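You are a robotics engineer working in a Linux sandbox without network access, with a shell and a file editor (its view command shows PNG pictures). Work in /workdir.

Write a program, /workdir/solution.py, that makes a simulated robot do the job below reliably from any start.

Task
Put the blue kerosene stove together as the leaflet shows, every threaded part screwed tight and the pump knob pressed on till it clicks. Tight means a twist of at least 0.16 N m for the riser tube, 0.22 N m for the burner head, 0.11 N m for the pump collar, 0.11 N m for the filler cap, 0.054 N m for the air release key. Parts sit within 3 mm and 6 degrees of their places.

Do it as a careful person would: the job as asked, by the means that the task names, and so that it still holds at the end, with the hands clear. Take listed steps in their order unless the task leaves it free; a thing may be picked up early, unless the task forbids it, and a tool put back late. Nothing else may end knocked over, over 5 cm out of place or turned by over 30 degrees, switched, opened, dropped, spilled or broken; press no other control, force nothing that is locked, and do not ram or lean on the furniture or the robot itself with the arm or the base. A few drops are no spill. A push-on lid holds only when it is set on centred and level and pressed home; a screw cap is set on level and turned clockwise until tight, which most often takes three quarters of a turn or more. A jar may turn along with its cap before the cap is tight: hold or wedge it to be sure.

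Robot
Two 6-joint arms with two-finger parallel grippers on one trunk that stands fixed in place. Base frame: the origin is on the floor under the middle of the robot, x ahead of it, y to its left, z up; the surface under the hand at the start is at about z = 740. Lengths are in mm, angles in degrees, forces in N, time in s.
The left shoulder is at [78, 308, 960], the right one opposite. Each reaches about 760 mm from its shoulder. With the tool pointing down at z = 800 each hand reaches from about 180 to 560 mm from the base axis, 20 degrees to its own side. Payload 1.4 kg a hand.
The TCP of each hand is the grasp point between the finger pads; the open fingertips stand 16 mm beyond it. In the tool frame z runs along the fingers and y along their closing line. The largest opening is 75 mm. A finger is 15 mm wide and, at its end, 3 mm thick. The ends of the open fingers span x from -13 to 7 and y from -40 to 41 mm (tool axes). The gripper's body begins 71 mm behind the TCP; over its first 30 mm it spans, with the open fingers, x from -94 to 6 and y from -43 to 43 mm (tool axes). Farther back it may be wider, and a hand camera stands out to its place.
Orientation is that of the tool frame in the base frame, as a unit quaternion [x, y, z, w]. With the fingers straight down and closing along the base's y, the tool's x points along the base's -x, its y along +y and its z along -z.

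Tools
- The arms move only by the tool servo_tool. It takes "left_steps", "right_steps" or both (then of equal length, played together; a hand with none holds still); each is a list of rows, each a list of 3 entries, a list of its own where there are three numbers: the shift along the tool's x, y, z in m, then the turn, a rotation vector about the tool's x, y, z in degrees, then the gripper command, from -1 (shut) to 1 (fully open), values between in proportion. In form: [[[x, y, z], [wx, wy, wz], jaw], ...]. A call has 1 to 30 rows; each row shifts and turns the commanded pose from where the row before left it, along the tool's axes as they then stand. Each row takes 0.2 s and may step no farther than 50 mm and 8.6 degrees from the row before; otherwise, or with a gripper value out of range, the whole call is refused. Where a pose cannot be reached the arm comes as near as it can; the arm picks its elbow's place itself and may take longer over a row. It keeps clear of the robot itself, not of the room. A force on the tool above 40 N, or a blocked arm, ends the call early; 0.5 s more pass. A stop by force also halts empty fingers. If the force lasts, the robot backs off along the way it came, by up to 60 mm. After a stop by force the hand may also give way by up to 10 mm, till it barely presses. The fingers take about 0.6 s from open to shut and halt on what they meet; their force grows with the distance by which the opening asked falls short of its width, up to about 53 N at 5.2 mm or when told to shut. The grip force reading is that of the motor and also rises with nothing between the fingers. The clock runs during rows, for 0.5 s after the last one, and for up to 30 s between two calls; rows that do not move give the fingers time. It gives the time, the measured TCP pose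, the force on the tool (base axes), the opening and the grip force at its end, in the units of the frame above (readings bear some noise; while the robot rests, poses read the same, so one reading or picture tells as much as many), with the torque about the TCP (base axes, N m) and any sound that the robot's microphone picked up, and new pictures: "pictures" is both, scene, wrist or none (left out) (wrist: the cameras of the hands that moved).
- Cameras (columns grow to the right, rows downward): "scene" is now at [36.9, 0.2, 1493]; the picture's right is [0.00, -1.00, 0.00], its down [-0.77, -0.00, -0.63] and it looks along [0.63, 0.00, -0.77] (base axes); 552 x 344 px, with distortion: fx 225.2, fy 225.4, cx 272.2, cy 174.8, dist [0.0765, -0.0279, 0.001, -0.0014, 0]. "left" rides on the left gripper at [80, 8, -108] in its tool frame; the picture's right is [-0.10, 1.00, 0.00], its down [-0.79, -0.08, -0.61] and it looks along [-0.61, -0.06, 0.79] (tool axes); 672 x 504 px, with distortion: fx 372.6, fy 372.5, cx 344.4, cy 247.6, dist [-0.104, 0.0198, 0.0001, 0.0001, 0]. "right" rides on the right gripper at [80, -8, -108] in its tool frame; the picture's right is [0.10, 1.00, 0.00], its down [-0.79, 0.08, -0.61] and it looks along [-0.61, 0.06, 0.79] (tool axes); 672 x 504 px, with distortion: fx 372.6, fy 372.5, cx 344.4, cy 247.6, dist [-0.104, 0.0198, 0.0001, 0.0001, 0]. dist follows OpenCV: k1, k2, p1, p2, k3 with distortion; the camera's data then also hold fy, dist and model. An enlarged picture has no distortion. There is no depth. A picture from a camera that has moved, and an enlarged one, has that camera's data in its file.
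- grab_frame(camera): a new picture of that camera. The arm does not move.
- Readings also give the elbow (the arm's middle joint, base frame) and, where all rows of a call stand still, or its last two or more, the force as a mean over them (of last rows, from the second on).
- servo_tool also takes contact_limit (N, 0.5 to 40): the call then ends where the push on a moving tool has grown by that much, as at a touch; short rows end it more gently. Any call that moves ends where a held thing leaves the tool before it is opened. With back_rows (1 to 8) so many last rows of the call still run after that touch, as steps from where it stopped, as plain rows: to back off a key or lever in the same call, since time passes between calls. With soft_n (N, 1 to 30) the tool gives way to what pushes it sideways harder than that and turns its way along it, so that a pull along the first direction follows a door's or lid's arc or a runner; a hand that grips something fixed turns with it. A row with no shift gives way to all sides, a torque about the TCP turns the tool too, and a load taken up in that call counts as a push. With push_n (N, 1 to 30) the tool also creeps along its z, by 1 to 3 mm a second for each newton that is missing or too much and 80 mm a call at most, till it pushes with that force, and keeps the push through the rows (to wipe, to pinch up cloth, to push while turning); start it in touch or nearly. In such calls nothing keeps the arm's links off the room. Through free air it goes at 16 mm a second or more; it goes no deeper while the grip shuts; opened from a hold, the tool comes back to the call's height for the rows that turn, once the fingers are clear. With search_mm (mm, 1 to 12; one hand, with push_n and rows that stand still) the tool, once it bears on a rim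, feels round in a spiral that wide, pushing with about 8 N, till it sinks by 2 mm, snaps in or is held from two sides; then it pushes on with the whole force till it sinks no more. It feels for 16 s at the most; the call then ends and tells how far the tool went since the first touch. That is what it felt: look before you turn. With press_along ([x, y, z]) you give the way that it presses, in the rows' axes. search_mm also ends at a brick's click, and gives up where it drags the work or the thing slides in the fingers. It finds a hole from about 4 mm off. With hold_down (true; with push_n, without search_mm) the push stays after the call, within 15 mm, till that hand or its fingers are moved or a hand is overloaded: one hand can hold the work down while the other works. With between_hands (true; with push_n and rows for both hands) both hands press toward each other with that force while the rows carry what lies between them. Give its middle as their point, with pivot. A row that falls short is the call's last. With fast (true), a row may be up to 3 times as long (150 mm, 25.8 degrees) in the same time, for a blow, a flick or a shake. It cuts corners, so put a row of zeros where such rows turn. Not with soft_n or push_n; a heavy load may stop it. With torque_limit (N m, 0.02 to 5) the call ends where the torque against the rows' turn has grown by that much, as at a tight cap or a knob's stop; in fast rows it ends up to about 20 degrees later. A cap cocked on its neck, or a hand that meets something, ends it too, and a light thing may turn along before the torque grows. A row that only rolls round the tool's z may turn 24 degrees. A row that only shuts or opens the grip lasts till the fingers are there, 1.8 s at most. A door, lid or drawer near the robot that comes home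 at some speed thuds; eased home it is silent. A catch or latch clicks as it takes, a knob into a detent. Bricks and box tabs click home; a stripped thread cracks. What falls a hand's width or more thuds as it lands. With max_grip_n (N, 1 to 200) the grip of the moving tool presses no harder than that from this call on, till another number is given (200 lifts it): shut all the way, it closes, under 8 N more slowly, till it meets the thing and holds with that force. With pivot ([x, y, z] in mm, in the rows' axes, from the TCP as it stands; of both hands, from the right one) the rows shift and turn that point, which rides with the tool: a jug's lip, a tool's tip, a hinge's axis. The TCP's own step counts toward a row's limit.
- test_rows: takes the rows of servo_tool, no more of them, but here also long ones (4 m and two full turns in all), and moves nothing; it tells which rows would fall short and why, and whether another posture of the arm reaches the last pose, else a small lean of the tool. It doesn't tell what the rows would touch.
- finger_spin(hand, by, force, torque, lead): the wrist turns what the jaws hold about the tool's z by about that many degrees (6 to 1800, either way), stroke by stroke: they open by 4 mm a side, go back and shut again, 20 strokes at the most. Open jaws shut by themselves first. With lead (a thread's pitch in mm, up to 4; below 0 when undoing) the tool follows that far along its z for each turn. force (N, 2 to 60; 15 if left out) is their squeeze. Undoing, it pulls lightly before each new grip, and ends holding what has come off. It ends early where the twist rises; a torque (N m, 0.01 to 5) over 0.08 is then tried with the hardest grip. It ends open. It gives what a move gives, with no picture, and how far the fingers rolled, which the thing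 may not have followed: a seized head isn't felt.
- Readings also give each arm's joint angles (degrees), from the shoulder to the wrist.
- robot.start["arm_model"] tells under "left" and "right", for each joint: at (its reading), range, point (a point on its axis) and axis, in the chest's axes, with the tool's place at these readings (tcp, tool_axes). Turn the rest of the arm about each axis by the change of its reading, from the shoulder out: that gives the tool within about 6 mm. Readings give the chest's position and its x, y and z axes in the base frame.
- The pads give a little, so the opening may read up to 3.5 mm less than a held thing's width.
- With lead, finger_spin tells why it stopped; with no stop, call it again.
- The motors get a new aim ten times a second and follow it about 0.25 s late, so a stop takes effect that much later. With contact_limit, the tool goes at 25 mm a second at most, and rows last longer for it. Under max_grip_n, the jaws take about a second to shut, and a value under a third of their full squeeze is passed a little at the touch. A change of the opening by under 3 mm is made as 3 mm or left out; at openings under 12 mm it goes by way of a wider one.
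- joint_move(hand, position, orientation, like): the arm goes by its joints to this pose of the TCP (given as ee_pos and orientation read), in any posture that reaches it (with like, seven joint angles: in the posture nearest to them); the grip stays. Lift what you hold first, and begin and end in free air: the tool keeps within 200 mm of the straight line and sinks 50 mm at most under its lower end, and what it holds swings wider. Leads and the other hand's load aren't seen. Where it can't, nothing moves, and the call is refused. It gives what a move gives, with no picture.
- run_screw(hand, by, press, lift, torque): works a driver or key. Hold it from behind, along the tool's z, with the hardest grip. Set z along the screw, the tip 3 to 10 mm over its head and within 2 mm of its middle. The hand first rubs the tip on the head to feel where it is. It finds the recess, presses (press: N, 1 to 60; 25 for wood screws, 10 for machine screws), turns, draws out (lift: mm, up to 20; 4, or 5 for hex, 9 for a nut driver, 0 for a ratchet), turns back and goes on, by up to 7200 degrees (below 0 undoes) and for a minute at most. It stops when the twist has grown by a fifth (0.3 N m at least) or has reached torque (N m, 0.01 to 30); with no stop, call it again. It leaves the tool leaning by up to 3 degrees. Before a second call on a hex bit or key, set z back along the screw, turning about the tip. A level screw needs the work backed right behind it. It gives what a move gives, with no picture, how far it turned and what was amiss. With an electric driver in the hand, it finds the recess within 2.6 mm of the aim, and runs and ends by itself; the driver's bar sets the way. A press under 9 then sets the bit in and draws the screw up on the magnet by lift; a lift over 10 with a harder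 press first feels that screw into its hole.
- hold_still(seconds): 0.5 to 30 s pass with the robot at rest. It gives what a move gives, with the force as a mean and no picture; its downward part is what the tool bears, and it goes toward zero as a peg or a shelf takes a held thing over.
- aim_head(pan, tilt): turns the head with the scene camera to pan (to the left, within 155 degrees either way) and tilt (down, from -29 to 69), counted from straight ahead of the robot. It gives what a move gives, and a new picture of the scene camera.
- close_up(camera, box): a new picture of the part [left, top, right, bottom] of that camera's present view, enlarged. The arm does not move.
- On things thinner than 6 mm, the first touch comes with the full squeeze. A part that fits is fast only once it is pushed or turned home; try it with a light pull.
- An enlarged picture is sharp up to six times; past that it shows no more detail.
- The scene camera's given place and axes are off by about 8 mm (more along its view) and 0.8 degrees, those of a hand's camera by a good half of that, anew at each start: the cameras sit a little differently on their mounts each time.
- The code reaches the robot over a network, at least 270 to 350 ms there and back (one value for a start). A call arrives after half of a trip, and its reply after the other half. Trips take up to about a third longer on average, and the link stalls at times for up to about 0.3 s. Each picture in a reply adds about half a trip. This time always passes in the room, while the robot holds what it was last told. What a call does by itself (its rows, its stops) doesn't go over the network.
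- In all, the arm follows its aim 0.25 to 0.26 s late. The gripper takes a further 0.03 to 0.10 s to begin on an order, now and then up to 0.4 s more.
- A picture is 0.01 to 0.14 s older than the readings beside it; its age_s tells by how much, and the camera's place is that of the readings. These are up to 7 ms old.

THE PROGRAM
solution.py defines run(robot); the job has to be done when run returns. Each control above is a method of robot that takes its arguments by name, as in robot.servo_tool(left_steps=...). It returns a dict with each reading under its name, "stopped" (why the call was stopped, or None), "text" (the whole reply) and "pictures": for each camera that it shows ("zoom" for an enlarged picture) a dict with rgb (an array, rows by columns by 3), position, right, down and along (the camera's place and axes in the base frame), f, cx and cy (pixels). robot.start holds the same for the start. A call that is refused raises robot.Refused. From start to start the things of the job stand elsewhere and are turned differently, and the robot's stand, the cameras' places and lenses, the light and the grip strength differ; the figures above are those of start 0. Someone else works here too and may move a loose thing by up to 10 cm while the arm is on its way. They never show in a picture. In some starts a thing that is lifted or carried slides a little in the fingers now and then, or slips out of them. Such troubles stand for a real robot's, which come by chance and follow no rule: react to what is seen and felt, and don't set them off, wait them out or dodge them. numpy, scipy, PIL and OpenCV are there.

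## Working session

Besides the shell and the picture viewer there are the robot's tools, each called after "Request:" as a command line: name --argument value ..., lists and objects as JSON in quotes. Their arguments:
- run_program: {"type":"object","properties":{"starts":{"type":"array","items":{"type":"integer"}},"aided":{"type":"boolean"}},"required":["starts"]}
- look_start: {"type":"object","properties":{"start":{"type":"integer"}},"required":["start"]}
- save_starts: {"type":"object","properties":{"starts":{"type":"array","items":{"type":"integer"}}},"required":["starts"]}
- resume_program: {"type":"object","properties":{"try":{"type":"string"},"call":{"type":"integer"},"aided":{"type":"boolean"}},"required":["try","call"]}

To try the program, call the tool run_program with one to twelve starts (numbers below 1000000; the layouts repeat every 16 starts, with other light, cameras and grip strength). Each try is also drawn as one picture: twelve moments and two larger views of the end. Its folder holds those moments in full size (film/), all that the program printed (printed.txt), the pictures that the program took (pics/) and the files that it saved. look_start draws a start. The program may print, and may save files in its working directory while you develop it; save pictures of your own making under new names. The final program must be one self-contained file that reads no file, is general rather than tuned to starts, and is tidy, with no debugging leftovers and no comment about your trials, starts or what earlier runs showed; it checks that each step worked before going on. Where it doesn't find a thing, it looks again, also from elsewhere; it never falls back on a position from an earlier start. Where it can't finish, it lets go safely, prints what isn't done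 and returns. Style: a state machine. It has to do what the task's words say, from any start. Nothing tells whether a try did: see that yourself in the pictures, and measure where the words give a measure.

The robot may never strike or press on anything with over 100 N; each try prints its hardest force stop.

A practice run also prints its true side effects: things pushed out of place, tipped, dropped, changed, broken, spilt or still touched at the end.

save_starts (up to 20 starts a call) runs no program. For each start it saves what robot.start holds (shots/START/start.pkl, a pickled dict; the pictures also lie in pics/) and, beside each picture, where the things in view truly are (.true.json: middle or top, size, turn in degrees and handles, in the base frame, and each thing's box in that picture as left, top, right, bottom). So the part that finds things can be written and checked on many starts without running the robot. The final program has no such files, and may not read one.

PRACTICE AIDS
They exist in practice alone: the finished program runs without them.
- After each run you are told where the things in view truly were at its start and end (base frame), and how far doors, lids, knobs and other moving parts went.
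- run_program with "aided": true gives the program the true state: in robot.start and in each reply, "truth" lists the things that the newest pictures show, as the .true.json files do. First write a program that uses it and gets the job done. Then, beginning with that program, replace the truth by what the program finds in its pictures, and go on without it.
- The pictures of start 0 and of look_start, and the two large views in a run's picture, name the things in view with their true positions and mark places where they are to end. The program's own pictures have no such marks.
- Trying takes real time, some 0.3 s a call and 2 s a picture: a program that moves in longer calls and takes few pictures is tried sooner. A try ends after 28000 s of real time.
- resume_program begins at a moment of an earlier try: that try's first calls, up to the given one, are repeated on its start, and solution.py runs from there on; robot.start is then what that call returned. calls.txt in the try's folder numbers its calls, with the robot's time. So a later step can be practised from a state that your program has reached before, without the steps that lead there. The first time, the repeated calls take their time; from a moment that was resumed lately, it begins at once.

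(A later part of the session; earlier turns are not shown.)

```bash
cd /workdir && cat src/d_chain.py src/e_arm.py src/f_belief.py src/g_bench.py
```

```text
from c_search import *


# ---------------------------------------------------------------------------
# Kinematics. Joints: swivel, shoulder, elbow, wrist pitch, wrist yaw, roll
# ---------------------------------------------------------------------------

SHOULDER, UPPER_ARM, FOREARM, WRIST, HAND = vec(20, 0, 0), vec(0, 0, 264), vec(245, 0, 60), 74.0, vec(44, 0, 166.3)
# Near its full stretch the arm strays from its readings, so the elbow is kept well bent.
LOWEST, HIGHEST = vec(-140, -80, 44, -84, -84, -114), vec(140, 112, 168, 84, 84, 114)


def link_frames(base, joints):
    """The frames at the six joints and the tool's frame."""
    swivel, shoulder, elbow, pitch, yaw, roll = joints
    frames = [flat_pose(base, swivel)]
    for offset, rotation in ((SHOULDER, turn([0, shoulder, 0])), (UPPER_ARM, turn([0, elbow - 90, 0])),
                             (FOREARM, turn([0, pitch - 90, 0])), (-UP * WRIST, turn([yaw, 0, 0])),
                             (0 * UP, TOOL_DOWN @ turn([0, 0, roll])), (HAND, None)):
        frames.append(frames[-1] @ pose(offset, rotation))
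    return frames


def tool_at(base, joints):
    return link_frames(base, joints)[-1]


def joints_for(base, tool, stretch=False):
    """The joints that give this tool pose, or None where it lies beyond the stretched arm."""
    wrist = apply(tool, -HAND) - base
    swivel = heading(wrist)
    axes = turn([0, 0, -swivel]) @ tool[:3, :3] @ TOOL_DOWN
    tilt = math.atan2(axes[0, 2], axes[2, 2])
    yaw = -math.degrees(math.asin(np.clip(axes[1, 2], -1, 1)))
    roll = -math.degrees(math.atan2(axes[1, 0], axes[1, 1]))
    out, up = math.hypot(*wrist[:2]) + WRIST * math.sin(tilt) - SHOULDER[0], wrist[2] + WRIST * math.cos(tilt)
    upper, fore = norm(UPPER_ARM), norm(FOREARM)
    cosine = (out * out + up * up - upper ** 2 - fore ** 2) / (2 * upper * fore)
    if abs(cosine) > 1 and not stretch:
        return None
    bend = math.acos(np.clip(cosine, -1, 1))
    shoulder = math.degrees(math.atan2(out, up) - math.atan2(fore * math.sin(bend), upper + fore * math.cos(bend)))
    elbow = math.degrees(bend + math.atan2(FOREARM[2], FOREARM[0]))
    return vec(swivel, shoulder, elbow, math.degrees(tilt) + 180 - shoulder - elbow, yaw, roll)


def joint_slack(joints):
    """How many degrees the joints stand inside their working ranges."""
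    return -90.0 if joints is None else float(np.minimum(joints - LOWEST, HIGHEST - joints).min())


def joint_twists(base, joints, point):
    """Per joint, the motion of a point on the tool (mm per radian) and the joint's axis."""
    frames = link_frames(base, joints)
    axes = np.array([frame[:3, column] for frame, column in zip(frames, (2, 1, 1, 1, 0, 2))])
    return np.cross(axes, point - np.array([frame[:3, 3] for frame in frames[:6]])), axes
from d_chain import *

SIDES = {'left': 1, 'right': -1}
STIFFNESS = vec(80, 80, 80, 10, 10, 10) * 1000 * math.pi / 180
USUAL_FRICTION = vec(0.4, 1.5, 1.3, 1.1, 1.05, 0.8)
TRAILING = vec(0, 0, 0, 0.4, 0.4, 0.4)
SHOULDER_ONLY, WRIST_ONLY = vec(0, 1, 0, 0, 0, 0), vec(0, 0, 0, 1, 1, 0)


def read_pose(reply, side):
    return pose(reply[side + '_ee_pos'], Rotation.from_quat(reply[side + '_orientation']).as_matrix())


class Drive:
    """Moves the joints of one arm along given paths, leading each joint by the friction that it has shown."""

    def __init__(self, robot, side):
        self.robot, self.side, self.sign = robot, side, SIDES[side]
        model = robot.start['arm_model'][side]
        self.base = vec(*model['point'][0][:2], model['point'][1][2]) + robot.start['chest position']
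        self.joints, self.sounds = None, ''
        self.play = np.zeros(6)
        self.read(robot.start)
        self.halt()
        self.sag, self.friction = vec(0, 0, -0.5, 0.3, 0, 0), USUAL_FRICTION.copy()
        self.jaw, self.adrift = 75.0, False

    def read(self, reply):
        self.reply = reply
        self.sounds += reply.get('heard') or ''
        angles = np.array(reply[self.side + '_joint angles'])[[0, 1, 3, 4, 5, 6]] - vec(0, 0, 0, 0, 90, 0)
        angles *= vec(-self.sign, 1, 1, 1, self.sign, -self.sign)
        tool = tool_at(self.base, angles)
        shifts, axes = joint_twists(self.base, angles, tool[:3, 3])
        slopes = np.vstack([np.radians(shifts.T) * 0.5, axes.T * 0.8, np.eye(6)])
        gap = twist_between(tool, read_pose(reply, self.side)) * vec(0.5, 0.5, 0.5, 0.8, 0.8, 0.8)
        joints = angles + np.linalg.lstsq(slopes, np.r_[gap, np.zeros(6)], rcond=None)[0]
        if self.joints is not None:
            self.play = np.clip(self.play + (joints - self.joints) / 0.15, -1, 1)
        self.joints = joints
        self.width = reply[self.side + '_grip_width']

    def load_for(self, joints, force, torque=(0, 0, 0)):
        """By how much the motors must lead for the tool to give this force (N) and torque (N m)."""
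        shifts, axes = joint_twists(self.base, joints, tool_at(self.base, joints)[:3, 3])
        return (shifts @ force + axes @ torque * 1000) / STIFFNESS

    def force_for(self, shift):
        """The force that would move the free tool by shift."""
        shifts, _ = joint_twists(self.base, self.joints, tool_at(self.base, self.joints)[:3, 3])
        return np.linalg.solve(np.radians(shifts.T / STIFFNESS) @ shifts, shift)

    def orders(self, path, start=None):
        """Motor orders that take the joints along path; each joint is led by its friction, the way it has to go."""
        at = before = self.joints if start is None else start
        orders = []
        for index, joints in enumerate(path):
            moving = abs(joints - at) > 0.04
            self.way = np.where(moving, np.sign(joints - at), self.way)
            pace = (joints - before) * TRAILING * (index < len(path) - 1)
            orders.append(joints + self.sag + self.way * self.friction + pace)
            at, before = np.where(moving, joints, at), joints
        return orders

    def rows(self, orders, jaw=None, counts=None, fast=False):
        rows = []
        self.jaw = self.jaw if jaw is None else jaw
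        orders = np.clip(orders, LOWEST - 3.5, HIGHEST + 3.5)
        for order, count in zip(orders, self.row_counts(orders, fast) if counts is None else counts):
            for part in np.linspace(self.order, order, count + 1)[1:]:
                aim = tool_at(self.base, part)
                step = twist_between(np.eye(4), inverse(self.aim) @ aim)
                rows.append([(step[:3] / 1000).tolist(), step[3:].tolist(), float(np.clip(self.jaw / 37.5 - 1, -1, 1))])
                self.aim = aim
            self.order = order
        return rows

    def row_counts(self, orders, fast=False):
        aims = [self.aim] + [tool_at(self.base, order) for order in orders]
        steps = [twist_between(*pair) / (3 if fast else 1) for pair in zip(aims, aims[1:])]
        return [int(max(norm(step[:3]) / 45, norm(step[3:]) / 8)) + 1 for step in steps]

    def send(self, rows, **options):
        return play_rows({self: rows}, **options)

    def jump(self, joints):
        """Go to joints by the robot's own planning, which also sets the commanded pose anew."""
        tool = tool_at(self.base, joints)
        self.read(self.robot.joint_move(hand=self.side, position=tool[:3, 3].tolist(),
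                                        orientation=Rotation.from_matrix(tool[:3, :3]).as_quat().tolist(),
                                        like=list(self.reply[self.side + '_joint angles'])))
        self.order, self.aim, self.way, self.adrift = joints, tool, np.zeros(6), False

    def anchor(self):
        """Get the commanded pose in hand again, after the robot has changed it by itself."""
        try:
            self.jump(np.clip(self.joints + self.sag, LOWEST - 3.5, HIGHEST + 3.5))
        except self.robot.Refused as refusal:
            DEV.say('anchor refused', str(refusal)[:150])  # dev
            self.adrift = True

    def halt(self):
        self.order, self.aim, self.way = self.joints, tool_at(self.base, self.joints), np.zeros(6)

    def follow(self, path, jaw=None, fast=False):
        """Go along a path through free air, and learn from where the joints come to rest."""
        start = self.joints
        before = ([start] + path)[-2]
        easing = [0.25 * before + 0.75 * path[-1]] if abs(path[-1] - before).max() > 1.5 else []
        orders = self.orders(path[:-1] + easing + path[-1:])
        if self.send(self.rows(orders + orders[-1:] * (3 if fast else 1), jaw, fast=fast), fast=fast):
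            miss = np.clip(path[-1] - self.joints, -1.5, 1.5) * (abs(self.joints - start) > 0.5)
            self.sag += 0.4 * miss
            self.friction = np.clip(self.friction + 0.3 * miss * self.way, 0.4 * USUAL_FRICTION, 1.6 * USUAL_FRICTION)

    def press(self, path, force, fast=False):
        """Go along a path on which the tool may meet something, and end pressing down with force."""
        orders = self.orders(path + path[-1:])
        shares = np.ones(len(orders)) if fast else ramp(np.arange(len(orders)), len(orders) - 3, len(orders) - 1)
        load = self.load_for(path[-1], -force * UP)
        return self.send(self.rows([order + share * load for order, share in zip(orders, shares)], fast=fast), fast=fast)

    def point_wrist(self, joints):
        """Move the shoulder, then bring the wrist up to its angles from below; the other joints rest."""
        rest = self.joints + self.sag
        move = (joints - self.joints) * SHOULDER_ONLY
        ahead, lead = (joints - self.joints) * WRIST_ONLY, self.friction * WRIST_ONLY
        lifted = rest + move + np.sign(move) * self.friction
        back = np.minimum(ahead, 0) - 0.5 * WRIST_ONLY - lead
        orders = [lifted + self.way * lead] * bool(move.any())
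        orders += [lifted + wrist for wrist in (back, back, ahead + lead - 0.3 * WRIST_ONLY, ahead + lead, ahead + lead)]
        self.send(self.rows(orders + [rest + move + ahead + 0.4 * lead]))
        self.sag += 0.8 * np.clip(joints - self.joints, -0.6, 0.6) * WRIST_ONLY
        self.way = 0.4 * WRIST_ONLY

    def land(self, joints, force):
        """Lower the shoulder alone to its angle, and on till the tool would press with force."""
        start = self.order + (self.joints + self.sag + 0.8 * self.friction - self.order) * SHOULDER_ONLY
        end = self.order + (joints + self.sag + self.friction - self.order) * SHOULDER_ONLY
        self.send(self.rows([start, (start + end) / 2, end, end + self.load_for(joints, -force * UP)]))
        self.way[1] = 1

    def stir(self, force):
        """Urge the tool sideways with this force in all directions in turn, keeping its downward push."""
        middle = self.order - self.way * self.friction * WRIST_ONLY
        loads = [self.load_for(self.joints, force * toward(angle)) for angle in range(0, 540, 60)]
        orders = [middle + load + np.tanh(load / (0.3 * force)) * self.friction * WRIST_ONLY for load in loads]
        self.send(self.rows(orders + [middle]))
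        self.way *= 1 - WRIST_ONLY

    def urge(self, rest, force, wag):
        """From the motor orders rest, push the tool sideways with force, wagging it to and fro with wag."""
        loads = [self.load_for(self.joints, force + side * wag) for side in (1, -1, 1, -1, 0)]
        self.send(self.rows([rest + load + np.tanh(load / 0.3) * self.friction * WRIST_ONLY for load in loads]))

    def creep(self, joints):
        """Make up for the little by which the joints have missed."""
        miss, lead = joints - self.joints, self.order - self.joints - self.sag
        onward = np.sign(miss) * lead > 0.6 * self.friction
        order = np.where(onward, self.order + miss, joints + self.sag + 0.9 * np.sign(miss) * self.friction)
        order = np.where(abs(miss) > 0.1, order, self.order)
        self.way = np.where(abs(miss) > 0.1, np.sign(miss), self.way)
        self.send(self.rows([order, order]))


def play_rows(rows_of, **options):
    """Play the rows of one arm or of both together; False if a stop has ended them."""
    robot, count = next(iter(rows_of)).robot, max(len(rows) for rows in rows_of.values())
    for first in range(0, count, 30):
        reply = robot.servo_tool(**{arm.side + '_steps': rows[first:first + 30] for arm, rows in rows_of.items()},
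                                 **options)
        cut_short = reply['stopped'] or next((key for key in reply if 'out of reach' in key), None)
        for arm in rows_of:
            arm.read(reply)
            if cut_short:
                arm.halt()
            if cut_short or arm.adrift and first + 30 >= count:
                arm.anchor()
        if cut_short:
            return False
    return True
from e_arm import *


# ---------------------------------------------------------------------------
# What is known of the arms' and cameras' errors and of the tank's place
# ---------------------------------------------------------------------------

UNMODELLED = np.diag(vec(0.45, 0.45, 0.45, 0.14, 0.14, 0.14) ** 2)


class Belief:
    """Least-squares estimate of all unknowns from the sightings so far."""

    def __init__(self):
        self.values, self.priors, self.spreads = np.zeros(0), np.zeros(0), np.zeros(0)
        self.covariance = np.zeros((0, 0))
        self.sightings = []

    def add(self, priors, spreads):
        """New unknowns; returns their indices."""
        index = np.arange(len(priors)) + len(self.values)
        self.values, self.priors = np.r_[self.values, priors], np.r_[self.priors, priors]
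        self.spreads = np.r_[self.spreads, spreads]
        self.covariance = block_diag(self.covariance, np.diag(np.square(spreads)))
        return index

    def slopes(self, predict, index):
        here = predict(self.values)
        steps = np.eye(len(self.values))[index] * 1e-3
        return np.array([twist_between(here, predict(self.values + step)) for step in steps]).T / 1e-3

    def doubt(self, predict, index):
        slopes = self.slopes(predict, index)
        return slopes @ self.covariance[np.ix_(index, index)] @ slopes.T + UNMODELLED

    def observe(self, predict, index, seen, information):
        """Take in that the pose predict(values) was seen at seen."""
        weight = np.linalg.inv(np.linalg.inv(information + 1e-6 * np.eye(6)) + UNMODELLED)
        self.sightings.append([predict, index, seen, weight, self.slopes(predict, index)])
        for _ in range(3):
            normal = np.diag(self.spreads ** -2.0)
            pull = normal @ (self.priors - self.values)
            for predict, index, seen, weight, slopes in self.sightings:
                miss = twist_between(predict(self.values), seen)
                trust = slopes.T @ weight / (1 + miss @ weight @ miss / 40)
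                normal[np.ix_(index, index)] += trust @ slopes
                pull[index] += trust @ miss
            self.covariance = np.linalg.inv(normal)
            self.values = self.values + self.covariance @ pull
            for sighting in self.sightings[-8:]:
                sighting[4] = self.slopes(*sighting[:2])
from f_belief import *


# ---------------------------------------------------------------------------
# The things on the table
# ---------------------------------------------------------------------------

LOOSE_KINDS = (HEAD, CUP, RISER, FILLER_CAP, COLLAR, KEY, INNER_CAP, OUTER_CAP, KNOB, RING)
FIRM_KINDS = (RISER, CUP, HEAD, FILLER_CAP, COLLAR)
HEAD_AIMS = ((0, 56), (-25, 50), (25, 50), (0, 66), (0, 42))
TRUNK = np.array([(0, y, 1500, 148) for y in (-50, 0, 50)], float)
TILES = [vec(x, y, TABLE + 20) for y in (-290, 340) for x in (380, 650)]


class Trouble(Exception):
    """A step did not work out."""


def zoomed(robot, camera, lens, at, magnify):
    half = vec(lens.width, lens.height) / magnify / 2
    middle = np.clip(lens.project(at), half, vec(lens.width, lens.height) - half)
    box = [int(round(edge)) for edge in np.r_[middle - half, middle + half]]
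    return View(robot.close_up(camera=camera, box=box)['pictures']['zoom'])


class Tank(Thing):
    """The tank's place (x, y, yaw) is among the unknowns of the belief."""

    def __init__(self, belief, frame):
        self.kind, self.carrier, self.belief = TANK, None, belief
        self.loosen(15, 4, frame)

    def loosen(self, shift, turning, frame=None):
        frame = self.frame if frame is None else frame
        self.unknowns = self.belief.add([*frame[:2, 3], yaw_of(frame)], [shift, shift, turning])

    @property
    def frame(self):
        return standing(self.belief.values[self.unknowns])


def standing(place):
    return flat_pose((place[0], place[1], TABLE), place[2])


class Bench:
    """The things on the table, as far as they are known."""

    def __init__(self, robot):
        self.robot, self.belief = robot, Belief()
        self.tank = self.rack = None
        self.parts, self.legs = {}, []
        self.scene_error = np.zeros(3)

    @property
    def things(self):
        return [thing for thing in (self.tank, self.rack, *self.legs, *self.parts.values()) if thing]

    @property
    def loose(self):
        return [thing for kind, thing in self.parts.items() if kind in LOOSE_KINDS and thing.carrier is None]

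    def posts(self, without=()):
        return np.vstack([TRUNK] + [thing.posts for thing in self.things if thing not in without])

    def bodies(self, without=()):
        return [(thing.kind.shapes, thing.frame) for thing in self.things if thing not in without]

    def overview(self, aim):
        view = View(self.robot.aim_head(pan=aim[0], tilt=aim[1])['pictures']['scene'])
        view.frame = shifted(view.told, -self.scene_error)
        DEV.view(view, self)  # dev
        return view

    def tile(self, wide, middle, across=720):
        magnify = wide.width * norm(middle - wide.eye) / (wide.focal[0] * across)
        view = zoomed(self.robot, 'scene', wide, middle, min(magnify, 6))
        view.frame = shifted(view.told, -self.scene_error)
        DEV.view(view, self)  # dev
        return view

    def find_tank(self, wide):
        matches = Search(wide, []).candidates(TANK)
        if matches and matches[0][0] > 0.3:
            frame = matches[0][1]
            view = self.tile(wide, apply(frame, TANK.middle), 520)
            fit = fit_body([view], TANK.shapes, frame, [10, 10, 0.1, 0.01, 0.01, 4], 18, TABLE)
            return standing([*fit.frame[:2, 3], yaw_of(fit.frame)]) if fit.support > 0.45 else None

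    def find_rack(self, views, near=None):
        """Look for the rack with what stands in it."""
        contents = [thing for thing in self.legs if thing.carrier is self.rack]
        kind = loaded_rack([leg.local for leg in contents] if self.rack else RACK_LEGS)
        hidden = self.bodies([self.rack, *contents, self.parts.get(PLUNGER), *self.loose])
        matches = [match for view in views for match in Search(view, view.gripper + hidden).candidates(kind, near, 220)]
        quality, frame = max(matches, key=lambda match: match[0], default=(0, None))
        if quality > GOOD_MATCH and self.rack:
            self.rack.set(frame)
        elif quality > GOOD_MATCH:
            self.rack = Thing(RACK, frame)
            self.legs = [Thing(LEG, local, self.rack) for local in RACK_LEGS]
            self.parts[PLUNGER] = Thing(PLUNGER, RACK_PLUNGER, self.rack)
        return quality > GOOD_MATCH

    def survey(self, aim):
        """Look over the whole table with the head's camera; returns the kinds of loose parts that it shows."""
        wide = self.overview(aim)
        if not self.tank:
            frame = self.find_tank(wide)
            if frame is None:
                return []
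            self.tank = Tank(self.belief, frame)
        views = [self.tile(wide, middle) for middle in TILES]
        self.find_rack(views, self.rack and self.rack.place)
        searches = [Search(view, self.bodies(self.loose)) for view in views]
        offers = []
        for kind in LOOSE_KINDS:
            if kind not in self.parts or self.parts[kind].carrier is None:
                matches = [match for search in searches for match in search.candidates(kind)]
                offers.append((kind, distinct(matches)))
        chosen = share_out(offers, wide.eye)[1]
        for kind, frame in chosen.items():
            self.parts.setdefault(kind, Thing(kind, frame)).set(frame)
        return list(chosen)

    def realign(self, before):
        """Carry the head camera's findings along with the tank, which it had seen at before."""
        error = before[:3, 3] - self.tank.place
        self.scene_error += error
        for thing in (self.rack, *self.loose):
            thing.set(shifted(thing.frame, -error))

    def refresh(self, view, wanted=None):
        """Bring the places of the loose parts in a hand's view up to date; returns those that it shows."""
        search = Search(view, view.gripper + self.bodies(self.loose))
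        offers = []
        for thing in self.loose:
            kind, shows = thing.kind, search.shows(thing) and norm(thing.place - view.eye) < 480
            if shows or thing is wanted:
                matches = [search.closest(kind, thing.place, 22, yaw_of(thing.frame))] if shows else []
                if not shows or matches[0][0] < 0.75:
                    matches += [(quality - 0.05, frame) for quality, frame in search.candidates(kind, thing.place)]
                offers.append((kind, distinct(matches)))
        unseen = [(apply(thing.frame, thing.kind.middle), thing.kind.radius)
                  for thing in self.loose if thing.kind not in dict(offers)]
        chosen = share_out(offers, view.eye, unseen)[1]
        DEV.say('refresh', [(k.name[-6:], round(float(m[0][0]), 2) if m else 0, round(norm(chosen[k][:3, 3] - self.parts[k].place)) if k in chosen else None) for k, m in offers])  # dev
        for kind, frame in chosen.items():
            self.parts[kind].set(frame)
        return [self.parts[kind] for kind in chosen]

    def align(self, view, part):
        """Turn a part with flats or lugs to where its edges show best."""
        kind, others = part.kind, view.gripper + self.bodies([part])
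        frame = fit_body([view], kind.shapes, part.frame, [5, 5, 2, 1, 1, 5], 6, TABLE, others).frame

        def clarity(yaw):
            edges = Edges(view, kind.shapes, frame @ flat_pose((0, 0, 0), yaw), others, TABLE, 3, 3)
            return edges.targets(np.zeros(len(edges.pixels)), 2.0)[1].mean() if len(edges.pixels) else 0
        yaw = max(kind.period * (np.arange(30) / 30 - 0.5), key=clarity)
        DEV.say('align', kind.name, yaw)  # dev
        part.set(standing([*part.place[:2], yaw_of(frame) + yaw]))

    def discover(self, view, kind):
        """Search a hand's view for a part whose place is not known."""
        known = [(apply(thing.frame, thing.kind.middle), thing.kind.radius) for thing in self.loose]
        matches = distinct(Search(view, view.gripper + self.bodies(self.loose)).candidates(kind))
        for frame in share_out([(kind, matches)], view.eye, known)[1].values():
            self.parts[kind] = Thing(kind, frame)

    def forget(self, thing):
        self.parts = {kind: other for kind, other in self.parts.items() if other is not thing}
        self.legs = [leg for leg in self.legs if leg is not thing]

    def sight(self, thing, views, shift=4.0, turning=5.0):
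        """Fit a thing that stands on the table in views from one place, and learn from it about the arm."""
        view, frozen, middle = views[0], views[0].frame, pose(thing.kind.middle)
        upright = (LEG,) if thing is self.rack else FIRM_KINDS
        contents = [part for part in self.things if part.carrier is thing and part.kind in upright]
        shapes = thing.kind.shapes + [shape.moved(part.local) for part in contents for shape in part.kind.shapes]
        unknowns = thing.unknowns if thing is self.tank else self.belief.add(
            [*thing.place[:2], yaw_of(thing.frame)], [50, 50, 20 if thing.kind.period else 0.01])

        def predict(values):
            return frozen @ inverse(view.place(values)) @ standing(values[unknowns]) @ middle
        index = np.r_[view.unknowns, unknowns]
        guess = predict(self.belief.values)
        if thing is self.tank:
            doubt = self.belief.doubt(predict, index)
            reach = max(2.5 * math.sqrt(np.trace(doubt[:3, :3])), 5)
        else:
            doubt = self.belief.doubt(predict, view.unknowns)
            doubt += np.diag(vec(shift, shift, 0, 0, 0, turning * bool(thing.kind.period)) ** 2)
            reach = 1.5 * shift
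        others = view.gripper + self.bodies([thing, *contents])
        fit = fit_body(views, shapes, guess @ inverse(middle), 4 * doubt, reach, TABLE, others, guess[:3, 3])
        if fit.support < 0.8 and thing in (self.tank, self.rack):
            bolder = fit_body(views, shapes, guess @ inverse(middle), 36 * doubt, 3 * reach, TABLE, others, guess[:3, 3])
            fit = bolder if bolder.support > fit.support + 0.1 else fit
        DEV.say('sight', thing.kind.name, round(reach, 1), twist_between(guess, fit.frame @ middle), round(fit.support, 2), fit.count)  # dev
        if fit.support > 0.5:
            self.belief.observe(predict, index, fit.frame @ middle, fit.information)
            if thing is not self.tank:
                thing.set(standing(self.belief.values[unknowns]))
            return fit

    def sight_tank(self, views):
        """Fit the tank, searching the first view for it if it is not where it was."""
        fit = self.sight(self.tank, views)
        if not fit:
            matches = Search(views[0], views[0].gripper).candidates(TANK, self.tank.place, 300)
            if matches and matches[0][0] > 0.45:
                self.tank.loosen(10, 4, matches[0][1])
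                fit = self.sight(self.tank, views)
        return fit
```

```bash
cd /workdir && cat src/h_hand.py src/i_plans.py
```

```text
from g_bench import *


# ---------------------------------------------------------------------------
# An arm with its gripper and camera
# ---------------------------------------------------------------------------

ARM_ERRORS = {'offsets': ([0] * 6, [1, 1, 1, 2.5, 2.5, 2.5]),
              'backlash': ([0.19, 0.02, 0.02, 0.1, 0.15, 0.08], [0.05] * 6),
              'droop': ([0] * 6, [0.01, 0.5, 0.5, 0.5, 0.5, 0.5]),
              'tool': ([0] * 6, [4, 4, 4, 1.5, 1.5, 1.5]),
              'base': ([0] * 6, [4, 4, 3, 0.4, 0.4, 0.7])}
CLEAR_SIGHT = unit(vec(-0.3, -0.02, 1))
OPEN = 75.0
PINCH = vec(-1, 0, 8)


class Hand(Drive):
    """Poses here are where the tool truly is, as far as the belief tells."""

    def __init__(self, robot, side, bench):
        self.bench, self.belief = bench, bench.belief
        super().__init__(robot, side)
        self.unknowns = self.belief.add(*(np.ravel(column) for column in zip(*ARM_ERRORS.values())))
        self.lens = View(robot.start['pictures'][side])
        self.mount = inverse(read_pose(robot.start, side)) @ self.lens.told
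        self.fingers = np.eye(4)
        self.parking = joints_for(self.base, pose((250, self.sign * 470, 985), tool_axes(self.sign * 40, 10)))

    @property
    def held(self):
        return next((thing for thing in self.bench.things if thing.carrier is self), None)

    def model(self, joints, play):
        """The pose of the camera's bracket at this posture, as a function of the unknowns."""
        middle = apply(tool_at(self.base, joints), vec(-44, 0, -100))
        levers = joint_twists(self.base, joints, middle)[0][:, 2] / 300

        def bracket(values):
            offsets, backlash, droop, slant, footing = values[self.unknowns].reshape(5, 6)
            frame = tool_at(self.base, joints + offsets - backlash * play + droop * levers)
            return nudged(frame @ nudged(np.eye(4), slant), footing, self.base)
        return bracket

    def tool_for(self, joints, play=0):
        return self.model(joints, play)(self.belief.values) @ self.fingers

    @property
    def frame(self):
        return self.tool_for(self.joints, self.play)

    def joints_for(self, tool, play=0):
        """The joint readings at which the tool truly has this pose, or comes nearest to it."""
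        joints = joints_for(self.base, tool, stretch=True)
        for _ in range(3):
            wanted = tool_at(self.base, joints) @ inverse(self.tool_for(joints, play)) @ tool
            joints = joints_for(self.base, wanted, stretch=True)
        return joints

    def reaches(self, tool, slack=0.0):
        return (joint_slack(joints_for(self.base, tool, stretch=True)) > -12
                and joint_slack(self.joints_for(tool)) > slack)

    def outline(self, width, kind=None, grip=None):
        """Points (x, y, z, radius) of the gripper and of what it holds, in the tool's frame."""
        points = hull_points(round(width))
        points = np.c_[points, np.zeros(len(points))]
        if kind:
            points = np.vstack([points, np.c_[apply(grip, kind.posts[:, :3]), kind.posts[:, 3]]])
        return points

    def gap(self, tool, outline, posts):
        """The least distance to the posts and the table; fingertips and held parts may come down to the table."""
        points = np.c_[apply(tool, outline[:, :3]), outline[:, 3]]
        allowance = np.where((outline[:, 2] > -20) | (outline[:, 3] > 0), 15, 0)
        return min(gap_between(points, posts), (points[:, 2] + allowance).min() - TABLE)

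    def line(self, goal, step=20.0, turning=6.0, start=None):
        start = self.frame if start is None else start
        twist = twist_between(start, goal)
        count = int(max(norm(twist[:3]) / step, norm(twist[3:]) / turning)) + 1
        return [self.joints_for(nudged(start, twist * part)) for part in np.arange(1, count + 1) / count]

    def raised(self, joints, height):
        """Joints with the tool lifted to height, tipped outward as far as the reach makes that necessary."""
        tool = tool_at(self.base, joints)
        tool[2, 3] = max(height, tool[2, 3])
        for tip in range(0, 50, 4):
            lifted = joints_for(self.base, nudged(tool, np.r_[0, 0, 0, tip * toward(joints[0] - 90)]))
            if joint_slack(lifted) > -1:
                return lifted
        return joints - vec(0, 12, 0, 0, 0, 0)

    def route(self, start, end, width):
        """A path of joints that keeps clear of the things on the table."""
        held = self.held
        outline = self.outline(self.width, held.kind, held.local) if held else self.outline(width)
        posts = self.bench.posts([held])
        ends = [self.tool_for(joints) for joints in (start, end)]
        gaps = [self.gap(tool, outline, posts) for tool in ends]
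        best, widest = None, -1e9
        for lift in (None, 0, 30, 60, 100, 150, 210):
            stops = [start, end]
            if lift is not None:
                height = max(tool[2, 3] for tool in ends) + lift
                stops[1:1] = [self.raised(joints, height) for joints in stops]
            path = [joints for pair in zip(stops, stops[1:]) for joints in self.between(*pair)]
            least = 1e9
            for joints in path:
                tool = self.tool_for(joints)
                wanted = min([28] + [gap + 0.25 * norm(tool[:3, 3] - near[:3, 3]) for gap, near in zip(gaps, ends)])
                least = min(least, self.gap(tool, outline, posts) - wanted + 1)
            if least > widest:
                best, widest = path, least
            if least >= 0:
                break
        DEV.say('tight route', round(widest)) if widest < 0 else None  # dev
        return best

    def between(self, start, end):
        """Joints on the way from start to end, a row apart."""
        tools = [tool_at(self.base, joints) for joints in np.linspace(start, end, 5)]
        steps = [twist_between(*pair) for pair in zip(tools, tools[1:])]
        count = 4 * max(max(norm(step[:3]) / 48, norm(step[3:]) / 13) for step in steps)
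        return list(np.linspace(start, end, int(count + 0.97) + 1)[1:])

    def travel(self, goal, jaw=None):
        """Go to a pose, or to joints, through free air."""
        end = self.joints_for(goal) if goal.ndim == 2 else goal
        path = self.route(self.joints, end, max(self.jaw, jaw or 0))
        self.follow(path + [end], jaw, fast=True)

    def go(self, goal, jaw=None, step=20.0):
        self.follow(self.line(goal, step), jaw)

    def park(self):
        if abs(self.joints - self.parking).max() > 8:
            self.travel(self.parking)

    def exact_joints(self, goal):
        """Joints for a pose near by, allowing for the play that the move there takes up."""
        change = self.joints_for(goal, self.play) - self.joints
        return self.joints_for(goal, np.clip(self.play + change / 0.15, -1, 1))

    def fine_joints(self, point, target):
        """Joints that bring a point of the tool to target by the shoulder and the wrist alone."""
        used = SHOULDER_ONLY + WRIST_ONLY > 0
        joints, play = self.joints.copy(), np.where(used, 1.0, self.play)
        for _ in range(3):
            shifts = joint_twists(self.base, joints, apply(tool_at(self.base, joints), point))[0]
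            joints[used] += np.degrees(np.linalg.solve(shifts[used].T, target - apply(self.tool_for(joints, play), point)))
        return joints

    def miss(self, goal, point):
        """How far a point that rides with the tool is from where the goal would have it."""
        return apply(goal, point) - apply(self.frame, point)

    def place_at(self, goal, point, tolerance, step=8.0):
        """Go straight to a pose near by, and correct till a point of the tool is within tolerance sideways."""
        self.follow(self.line(goal, step)[:-1] + [self.exact_joints(goal)])
        misses = [self.miss(goal, point)]  # dev
        for _ in range(4):
            miss = self.miss(goal, point)
            if norm(miss * (1, 1, 0.5)) < tolerance:
                break
            self.creep(self.exact_joints(goal))
            misses.append(self.miss(goal, point))  # dev
        DEV.say('place_at', misses)  # dev

    def shut(self, **options):
        self.send(self.rows([self.order] * 2, 0), **options)

    def let_go(self, jaw):
        """Open, with the motors' push taken off first."""
        self.send(self.rows([self.joints + self.sag]) + self.rows([self.order] * 2, min(jaw, OPEN)))

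    def seeing(self, point, distance, pitch, roll, lean=0.0):
        """A tool pose from which point shows clear of the fingers."""
        axes = tool_axes(heading(point - self.base), pitch) @ turn([lean, 0, 0]) @ turn([0, 0, roll])
        return pose(point - axes @ (self.mount[:3, 3] + distance * CLEAR_SIGHT), axes)

    def visit(self, point, distance, roll=0.0, lean=0.0, pitch=0):
        """Go where the camera shows point, as upright as the reach allows; False if there is no such place."""
        outline, posts = self.outline(OPEN), self.bench.posts()
        for pitch in range(pitch, 56, 5):
            tool = self.seeing(point, distance, pitch, roll, lean)
            if self.reaches(tool, 2) and self.gap(tool, outline, posts) > 35:
                self.travel(tool, OPEN)
                return True
        return False

    def look(self, at=None, magnify=1.0):
        bracket = self.model(self.joints, self.play)
        self.lens.frame = bracket(self.belief.values) @ self.mount
        if at is None:
            view = View(self.robot.grab_frame(camera=self.side)['pictures'][self.side])
        else:
            view = zoomed(self.robot, self.side, self.lens, at, magnify)
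        view.place, view.unknowns = lambda values: bracket(values) @ self.mount, self.unknowns
        view.frame, view.tool = self.lens.frame, self.frame
        view.gripper = [(gripper_shapes(self.width), view.tool)]
        DEV.view(view, self.bench, self)  # dev
        return view

    def find_fingers(self, view):
        """Measure where the fingers stand before the camera."""
        others = [(gripper_shapes(self.width)[4:], view.tool)] + self.bench.bodies()
        fit = fit_body([view], finger_shapes(self.width), view.tool, [5, 5, 5, 0.01, 0.01, 0.01], 12, TABLE, others)
        DEV.say(self.side, 'fingers', (inverse(view.tool) @ fit.frame)[:3, 3], round(fit.support, 2))  # dev
        if fit.support > 0.6:
            self.fingers = self.fingers @ inverse(view.tool) @ fit.frame
            view.gripper = [(gripper_shapes(self.width), fit.frame)]
        return fit.support > 0.6

    def inspect(self, views, expected):
        """Measure how the held part lies in the fingers; if not about as expected, it may have slid."""
        part, view = self.held, views[0]
        axes = block_diag(view.tool[:3, :3], view.tool[:3, :3])
        others = view.gripper + self.bench.bodies([part])
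        narrow, wide = ((2, 0.7, 2, 0.6, 0.8, 1.5), 6), ((5, 1, 5, 1, 7, 2), 14)
        fits = []
        for slide, (spread, reach) in ((0, narrow), (0, wide), (4, narrow), (-4, narrow), (8, narrow), (-8, narrow)):
            fits.append(fit_body(views, part.kind.shapes, view.tool @ shifted(expected, (slide, 0, 0)),
                                 axes @ np.diag(np.square(spread)) @ axes.T, reach, TABLE, others, apply(view.tool, PINCH)))
            DEV.say('in hand', twist_between(expected, inverse(view.tool) @ fits[-1].frame), round(fits[-1].support, 2), fits[-1].count)  # dev
            if fits[0].support > 0.7 or fits[-1].support > 0.9:
                break
        best = max(fits, key=lambda fit: fit.support + 0.1 * (fit is fits[0])
                   - 0.012 * norm(twist_between(view.tool @ expected, fit.frame)))
        if best.support > 0.45:
            part.local = inverse(view.tool) @ best.frame
        return best.support > 0.45

    def locate_tank(self, views):
        """The tank's pose as these views show it, which near by is truer than the belief's."""
        fit = self.bench.sight_tank(views)
        if not fit:
            raise Trouble('the tank is not in sight')
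        return self.frame @ inverse(views[0].tool) @ fit.frame
from h_hand import *


# ---------------------------------------------------------------------------
# Choosing grasps, free spots and the tank's way
# ---------------------------------------------------------------------------

PITCHES = (0, 10, 20, 28, 35, 42, 47, 51)
HOVER = 18.0


class Grasp:
    """A way to hold a thing: local is the tool's pose in the thing's frame."""

    def __init__(self, hand, thing, hold, width, pitch):
        self.hand, self.thing, self.width, self.pitch = hand, thing, width, pitch
        self.local = hold @ pose(rotation=tool_axes(0, pitch)) @ pose(-PINCH)
        self.jaw = min(width + 26, OPEN)
        self.back = max(50.0, thing.kind.height - hold[2, 3] + 32)

    @property
    def tool(self):
        return self.thing.frame @ self.local

    def before(self, distance):
        return self.tool @ pose(-distance * UP)

    @property
    def lifted(self):
        return shifted(self.tool, 42 * UP) if self.thing.carrier else self.before(self.back)


def grasps(hand, thing, pitches=PITCHES, without=None):
    """The ways in which the hand can take the thing from where it stands, the most natural first."""
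    posts, found = hand.bench.posts([thing, without]), []
    for hold, width in thing.kind.holds:
        for pitch in pitches:
            grasp = Grasp(hand, thing, hold, width, pitch)
            stops = (grasp.tool, grasp.before(grasp.back / 2), grasp.before(grasp.back), grasp.lifted)
            if all(hand.reaches(tool, 1) for tool in stops):
                gap = min(hand.gap(tool, hand.outline(grasp.jaw), posts) for tool in stops)
                if gap > 3:
                    roll = hand.joints_for(grasp.tool)[5]
                    found.append((abs(pitch) + 0.15 * abs(roll) + 3 * max(14 - gap, 0), grasp))
    return [grasp for _, grasp in sorted(found, key=lambda pair: pair[0])]


class Seat:
    """A part's place in the tank's frame.

    The part meets its mate entry above there and is free of everything at clear; from drop it falls home by itself.
    It goes in best when tipped by tip. A peg goes into its mate, other parts go over theirs.
    A threaded part takes about turns degrees, with a squeeze at which the fingers slip once it is tight.
    """

    def __init__(self, kind, local, entry, tip, peg=False, turns=0, squeeze=0.0, clear=0.0, drop=4.5):
        self.kind, self.local, self.entry, self.tip, self.peg = kind, local, entry, tip, peg
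        self.turns, self.squeeze, self.threaded = turns, squeeze, turns > 0
        self.clear, self.drop = max(clear, entry), drop
        self.yaws = (0,) if kind is LEG else range(0, 360, 90 if kind is RING else 15)
        self.pitches = (0,) if self.threaded else PITCHES if kind in (LEG, RING, PLUNGER) else PITCHES[:2]


def placings(hand, frame, yaws, grip, width, heights, without):
    """Poses of a held part at frame, turned by one of yaws, that the hand can bring it to from heights above."""
    posts, outline, found = hand.bench.posts(without), hand.outline(width + 10), []
    for yaw in yaws:
        goal = frame @ flat_pose((0, 0, 0), yaw)
        tools = [shifted(goal, height * UP) @ inverse(grip) for height in heights]
        if all(hand.reaches(tool, 1) for tool in tools):
            gap = hand.gap(tools[0], outline, posts)
            if gap > -1:
                found.append((goal, hand.joints_for(tools[0])[5], gap))
    return found


def stroke_range(options):
    """Of the placings of a threaded part, the longest run of neighbouring rolls."""
    runs = []
    for option in sorted((option for option in options if option[2] > 4), key=lambda option: option[1]):
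        if not runs or option[1] - runs[-1][-1][1] > 24:
            runs.append([])
        runs[-1].append(option)
    return max(runs, key=len, default=[])


def seatings(hand, part, seat, grip, width):
    """Poses in which the hand can bring a part to its seat, the best first."""
    frame = hand.bench.tank.frame @ seat.local
    options = placings(hand, frame, seat.yaws, grip, width, (0 if seat.threaded else 4, seat.entry - 3), [part])
    across = np.cross(UP, toward(heading(hand.base - frame[:3, 3])))

    def hovers(goal):
        tools = [nudged(goal, np.r_[0, 0, seat.clear + HOVER, tip * across]) @ inverse(grip) for tip in (0, seat.tip)]
        return any(hand.reaches(tool, 1) for tool in tools)
    if seat.threaded:
        run = [goal for goal, _, _ in stroke_range(options)]
        return run if len(run) > max(part.kind.period, 75) / 15 and hovers(run[len(run) // 2]) else []
    options.sort(key=lambda option: 0.1 * abs(option[1]) - min(option[2], 12))
    return [goal for goal, _, gap in options if hovers(goal) and (gap > 5 or seat.kind is not LEG)]


def is_firm(grasp):
    """The key can be carried by the ends of its wing, but not turned so."""
    return grasp.thing.kind is not KEY or grasp.width < 10


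def grasp_for_seat(hands, part, seat, pitches=None):
    """A grasp in which a hand can take the part straight to its seat, or None."""
    for hand in sorted(hands, key=lambda hand: norm(part.place - hand.base)):
        useless = set()
        for grasp in filter(is_firm, grasps(hand, part, pitches or seat.pitches)):
            sort = (grasp.pitch, round(yaw_of(grasp.local)) if part.kind is LEG else 0)
            if sort not in useless and seatings(hand, part, seat, inverse(grasp.local), grasp.width):
                return grasp
            useless.add(sort)


def free_spots(bench, part, taker, keep_off):
    """Places on the table where the taker could pick the part up from straight above, the best first."""
    posts = np.vstack([bench.posts([part]), keep_off])
    found = []
    for x in range(245, 520, 15):
        for y in range(-555, 600, 15):
            spot = vec(x, y, TABLE)
            if 250 < norm((spot - taker.base)[:2]) < 455 and x - part.kind.radius > 225:
                gap = gap_between(np.r_[spot, part.kind.radius][None], posts)
                if gap > 30:
                    found.append((0.1 * norm(spot - part.place) - min(gap, 75), spot))
    return [spot for _, spot in sorted(found, key=lambda pair: pair[0])]


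def landing(hand, part, spot, grip, width):
    """The pose in which the hand best sets a part down at a spot, or None."""
    options = placings(hand, pose(spot), range(0, 360, 20), grip, width + 10, (0, 40), [part])
    return min((option for option in options if option[2] > 6), key=lambda option: abs(option[1]), default=[None])[0]


def relay_plan(hands, part, taker, keep_off):
    """A grasp and a pose on the table that bring the part within the taker's easy reach, or None."""
    spots = free_spots(taker.bench, part, taker, keep_off)
    for hand in sorted(hands, key=lambda hand: norm(part.place - hand.base)):
        for pitch in PITCHES:
            within = [spot for spot in spots if 240 + 3 * pitch < norm((spot - hand.base)[:2]) < 465 + 4.2 * pitch]
            for grasp in grasps(hand, part, (pitch,))[:2] if within else ():
                for spot in within[:24:3]:
                    goal = landing(hand, part, spot, inverse(grasp.local), grasp.width)
                    if goal is not None and any(map(is_firm, grasps(taker, Thing(part.kind, goal), (0,), part))):
                        return grasp, goal


WORK_PLACES = [(322, 40, -90), (324, 28, -90), (324, 50, -90), (326, 38, -98), (332, 16, -96)]
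BASE_POSTS = TANK.posts[:4]


class Haul:
    """A way for the tank to a work place, bowed to the side by bow."""

    def __init__(self, start, place, bow):
        self.start, self.bow = start @ pose(TANK.middle), bow
        self.twist = twist_between(self.start, standing(place) @ pose(TANK.middle))
        self.length = norm(self.twist[:3]) + abs(bow) + 2 * abs(self.twist[5])
        self.frames = [self.at(part) for part in np.linspace(0, 1, 9)]
        self.swept = np.vstack([np.c_[apply(frame, BASE_POSTS[:, :3]), BASE_POSTS[:, 3]] for frame in self.frames])
        self.grips, self.righting = {}, {}

    def at(self, part):
        aside = vec(0, self.bow * math.sin(math.pi * part), 0)
        return shifted(nudged(self.start, self.twist * part), aside) @ pose(-TANK.middle)

    def gap_to(self, thing):
        return gap_between(np.c_[self.swept[:, :2], np.full(len(self.swept), TABLE), self.swept[:, 3]], thing.posts)

    def choose_grip(self, hand, holds, pitches, posts, righting):
        """The most upright grip that the hand can keep all the way; righting, it ends upright."""
        outline = hand.outline(45)
        for pitch in pitches:
            for hold in holds:
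                local = hold @ pose(rotation=tool_axes(0, pitch)) @ pose(-PINCH)
                self.grips[hand], self.righting[hand] = local, pitch * righting
                tools = [self.tool(hand, local, part) for part in np.linspace(0, 1, 9)]
                tools.append(tools[0] @ pose(-45 * UP))
                if all(hand.reaches(tool, 2) and hand.gap(tool, outline, posts) > 16 for tool in tools):
                    return True
        return False

    def tool(self, hand, grip, part):
        return self.at(part) @ grip @ nudged(np.eye(4), vec(0, 0, 0, 0, part * self.righting[hand], 0), PINCH)


def haul_plan(bench, left, right):
    """The way that disturbs the least, with the loose parts that stand in it, or None."""
    rack = [thing for thing in bench.things if bench.rack in (thing, thing.carrier)]
    posts = np.vstack([TRUNK] + [thing.posts for thing in rack])
    options = []
    for rank, place in enumerate(WORK_PLACES):
        for bow in (0, 18, 36, -18, -36, -70, -105):
            haul = Haul(bench.tank.frame, place, bow)
            room = haul.gap_to(bench.rack)
            in_way = [part for part in bench.loose if haul.gap_to(part) < 20]
            if room > 12:
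                options.append((30 * len(in_way) + 8 * rank + 0.1 * abs(bow) + 3 * max(32 - room, 0), haul, in_way))
    natural = heading(apply(bench.tank.frame, BARREL) - right.base) - yaw_of(bench.tank.frame)
    barrel = [flat_pose(BARREL - 7 * UP, natural + yaw) for yaw in (0, -15, 15)]
    socket = [SOCKETS[1] @ flat_pose(-12 * UP, 270)]
    for _, haul, in_way in sorted(options, key=lambda option: option[0]):
        if (haul.choose_grip(left, socket, (0, 15, 25, 35, 45, 55), posts, True)
                and haul.choose_grip(right, barrel, (35, 45, 55), posts, False)):
            return haul, in_way
```

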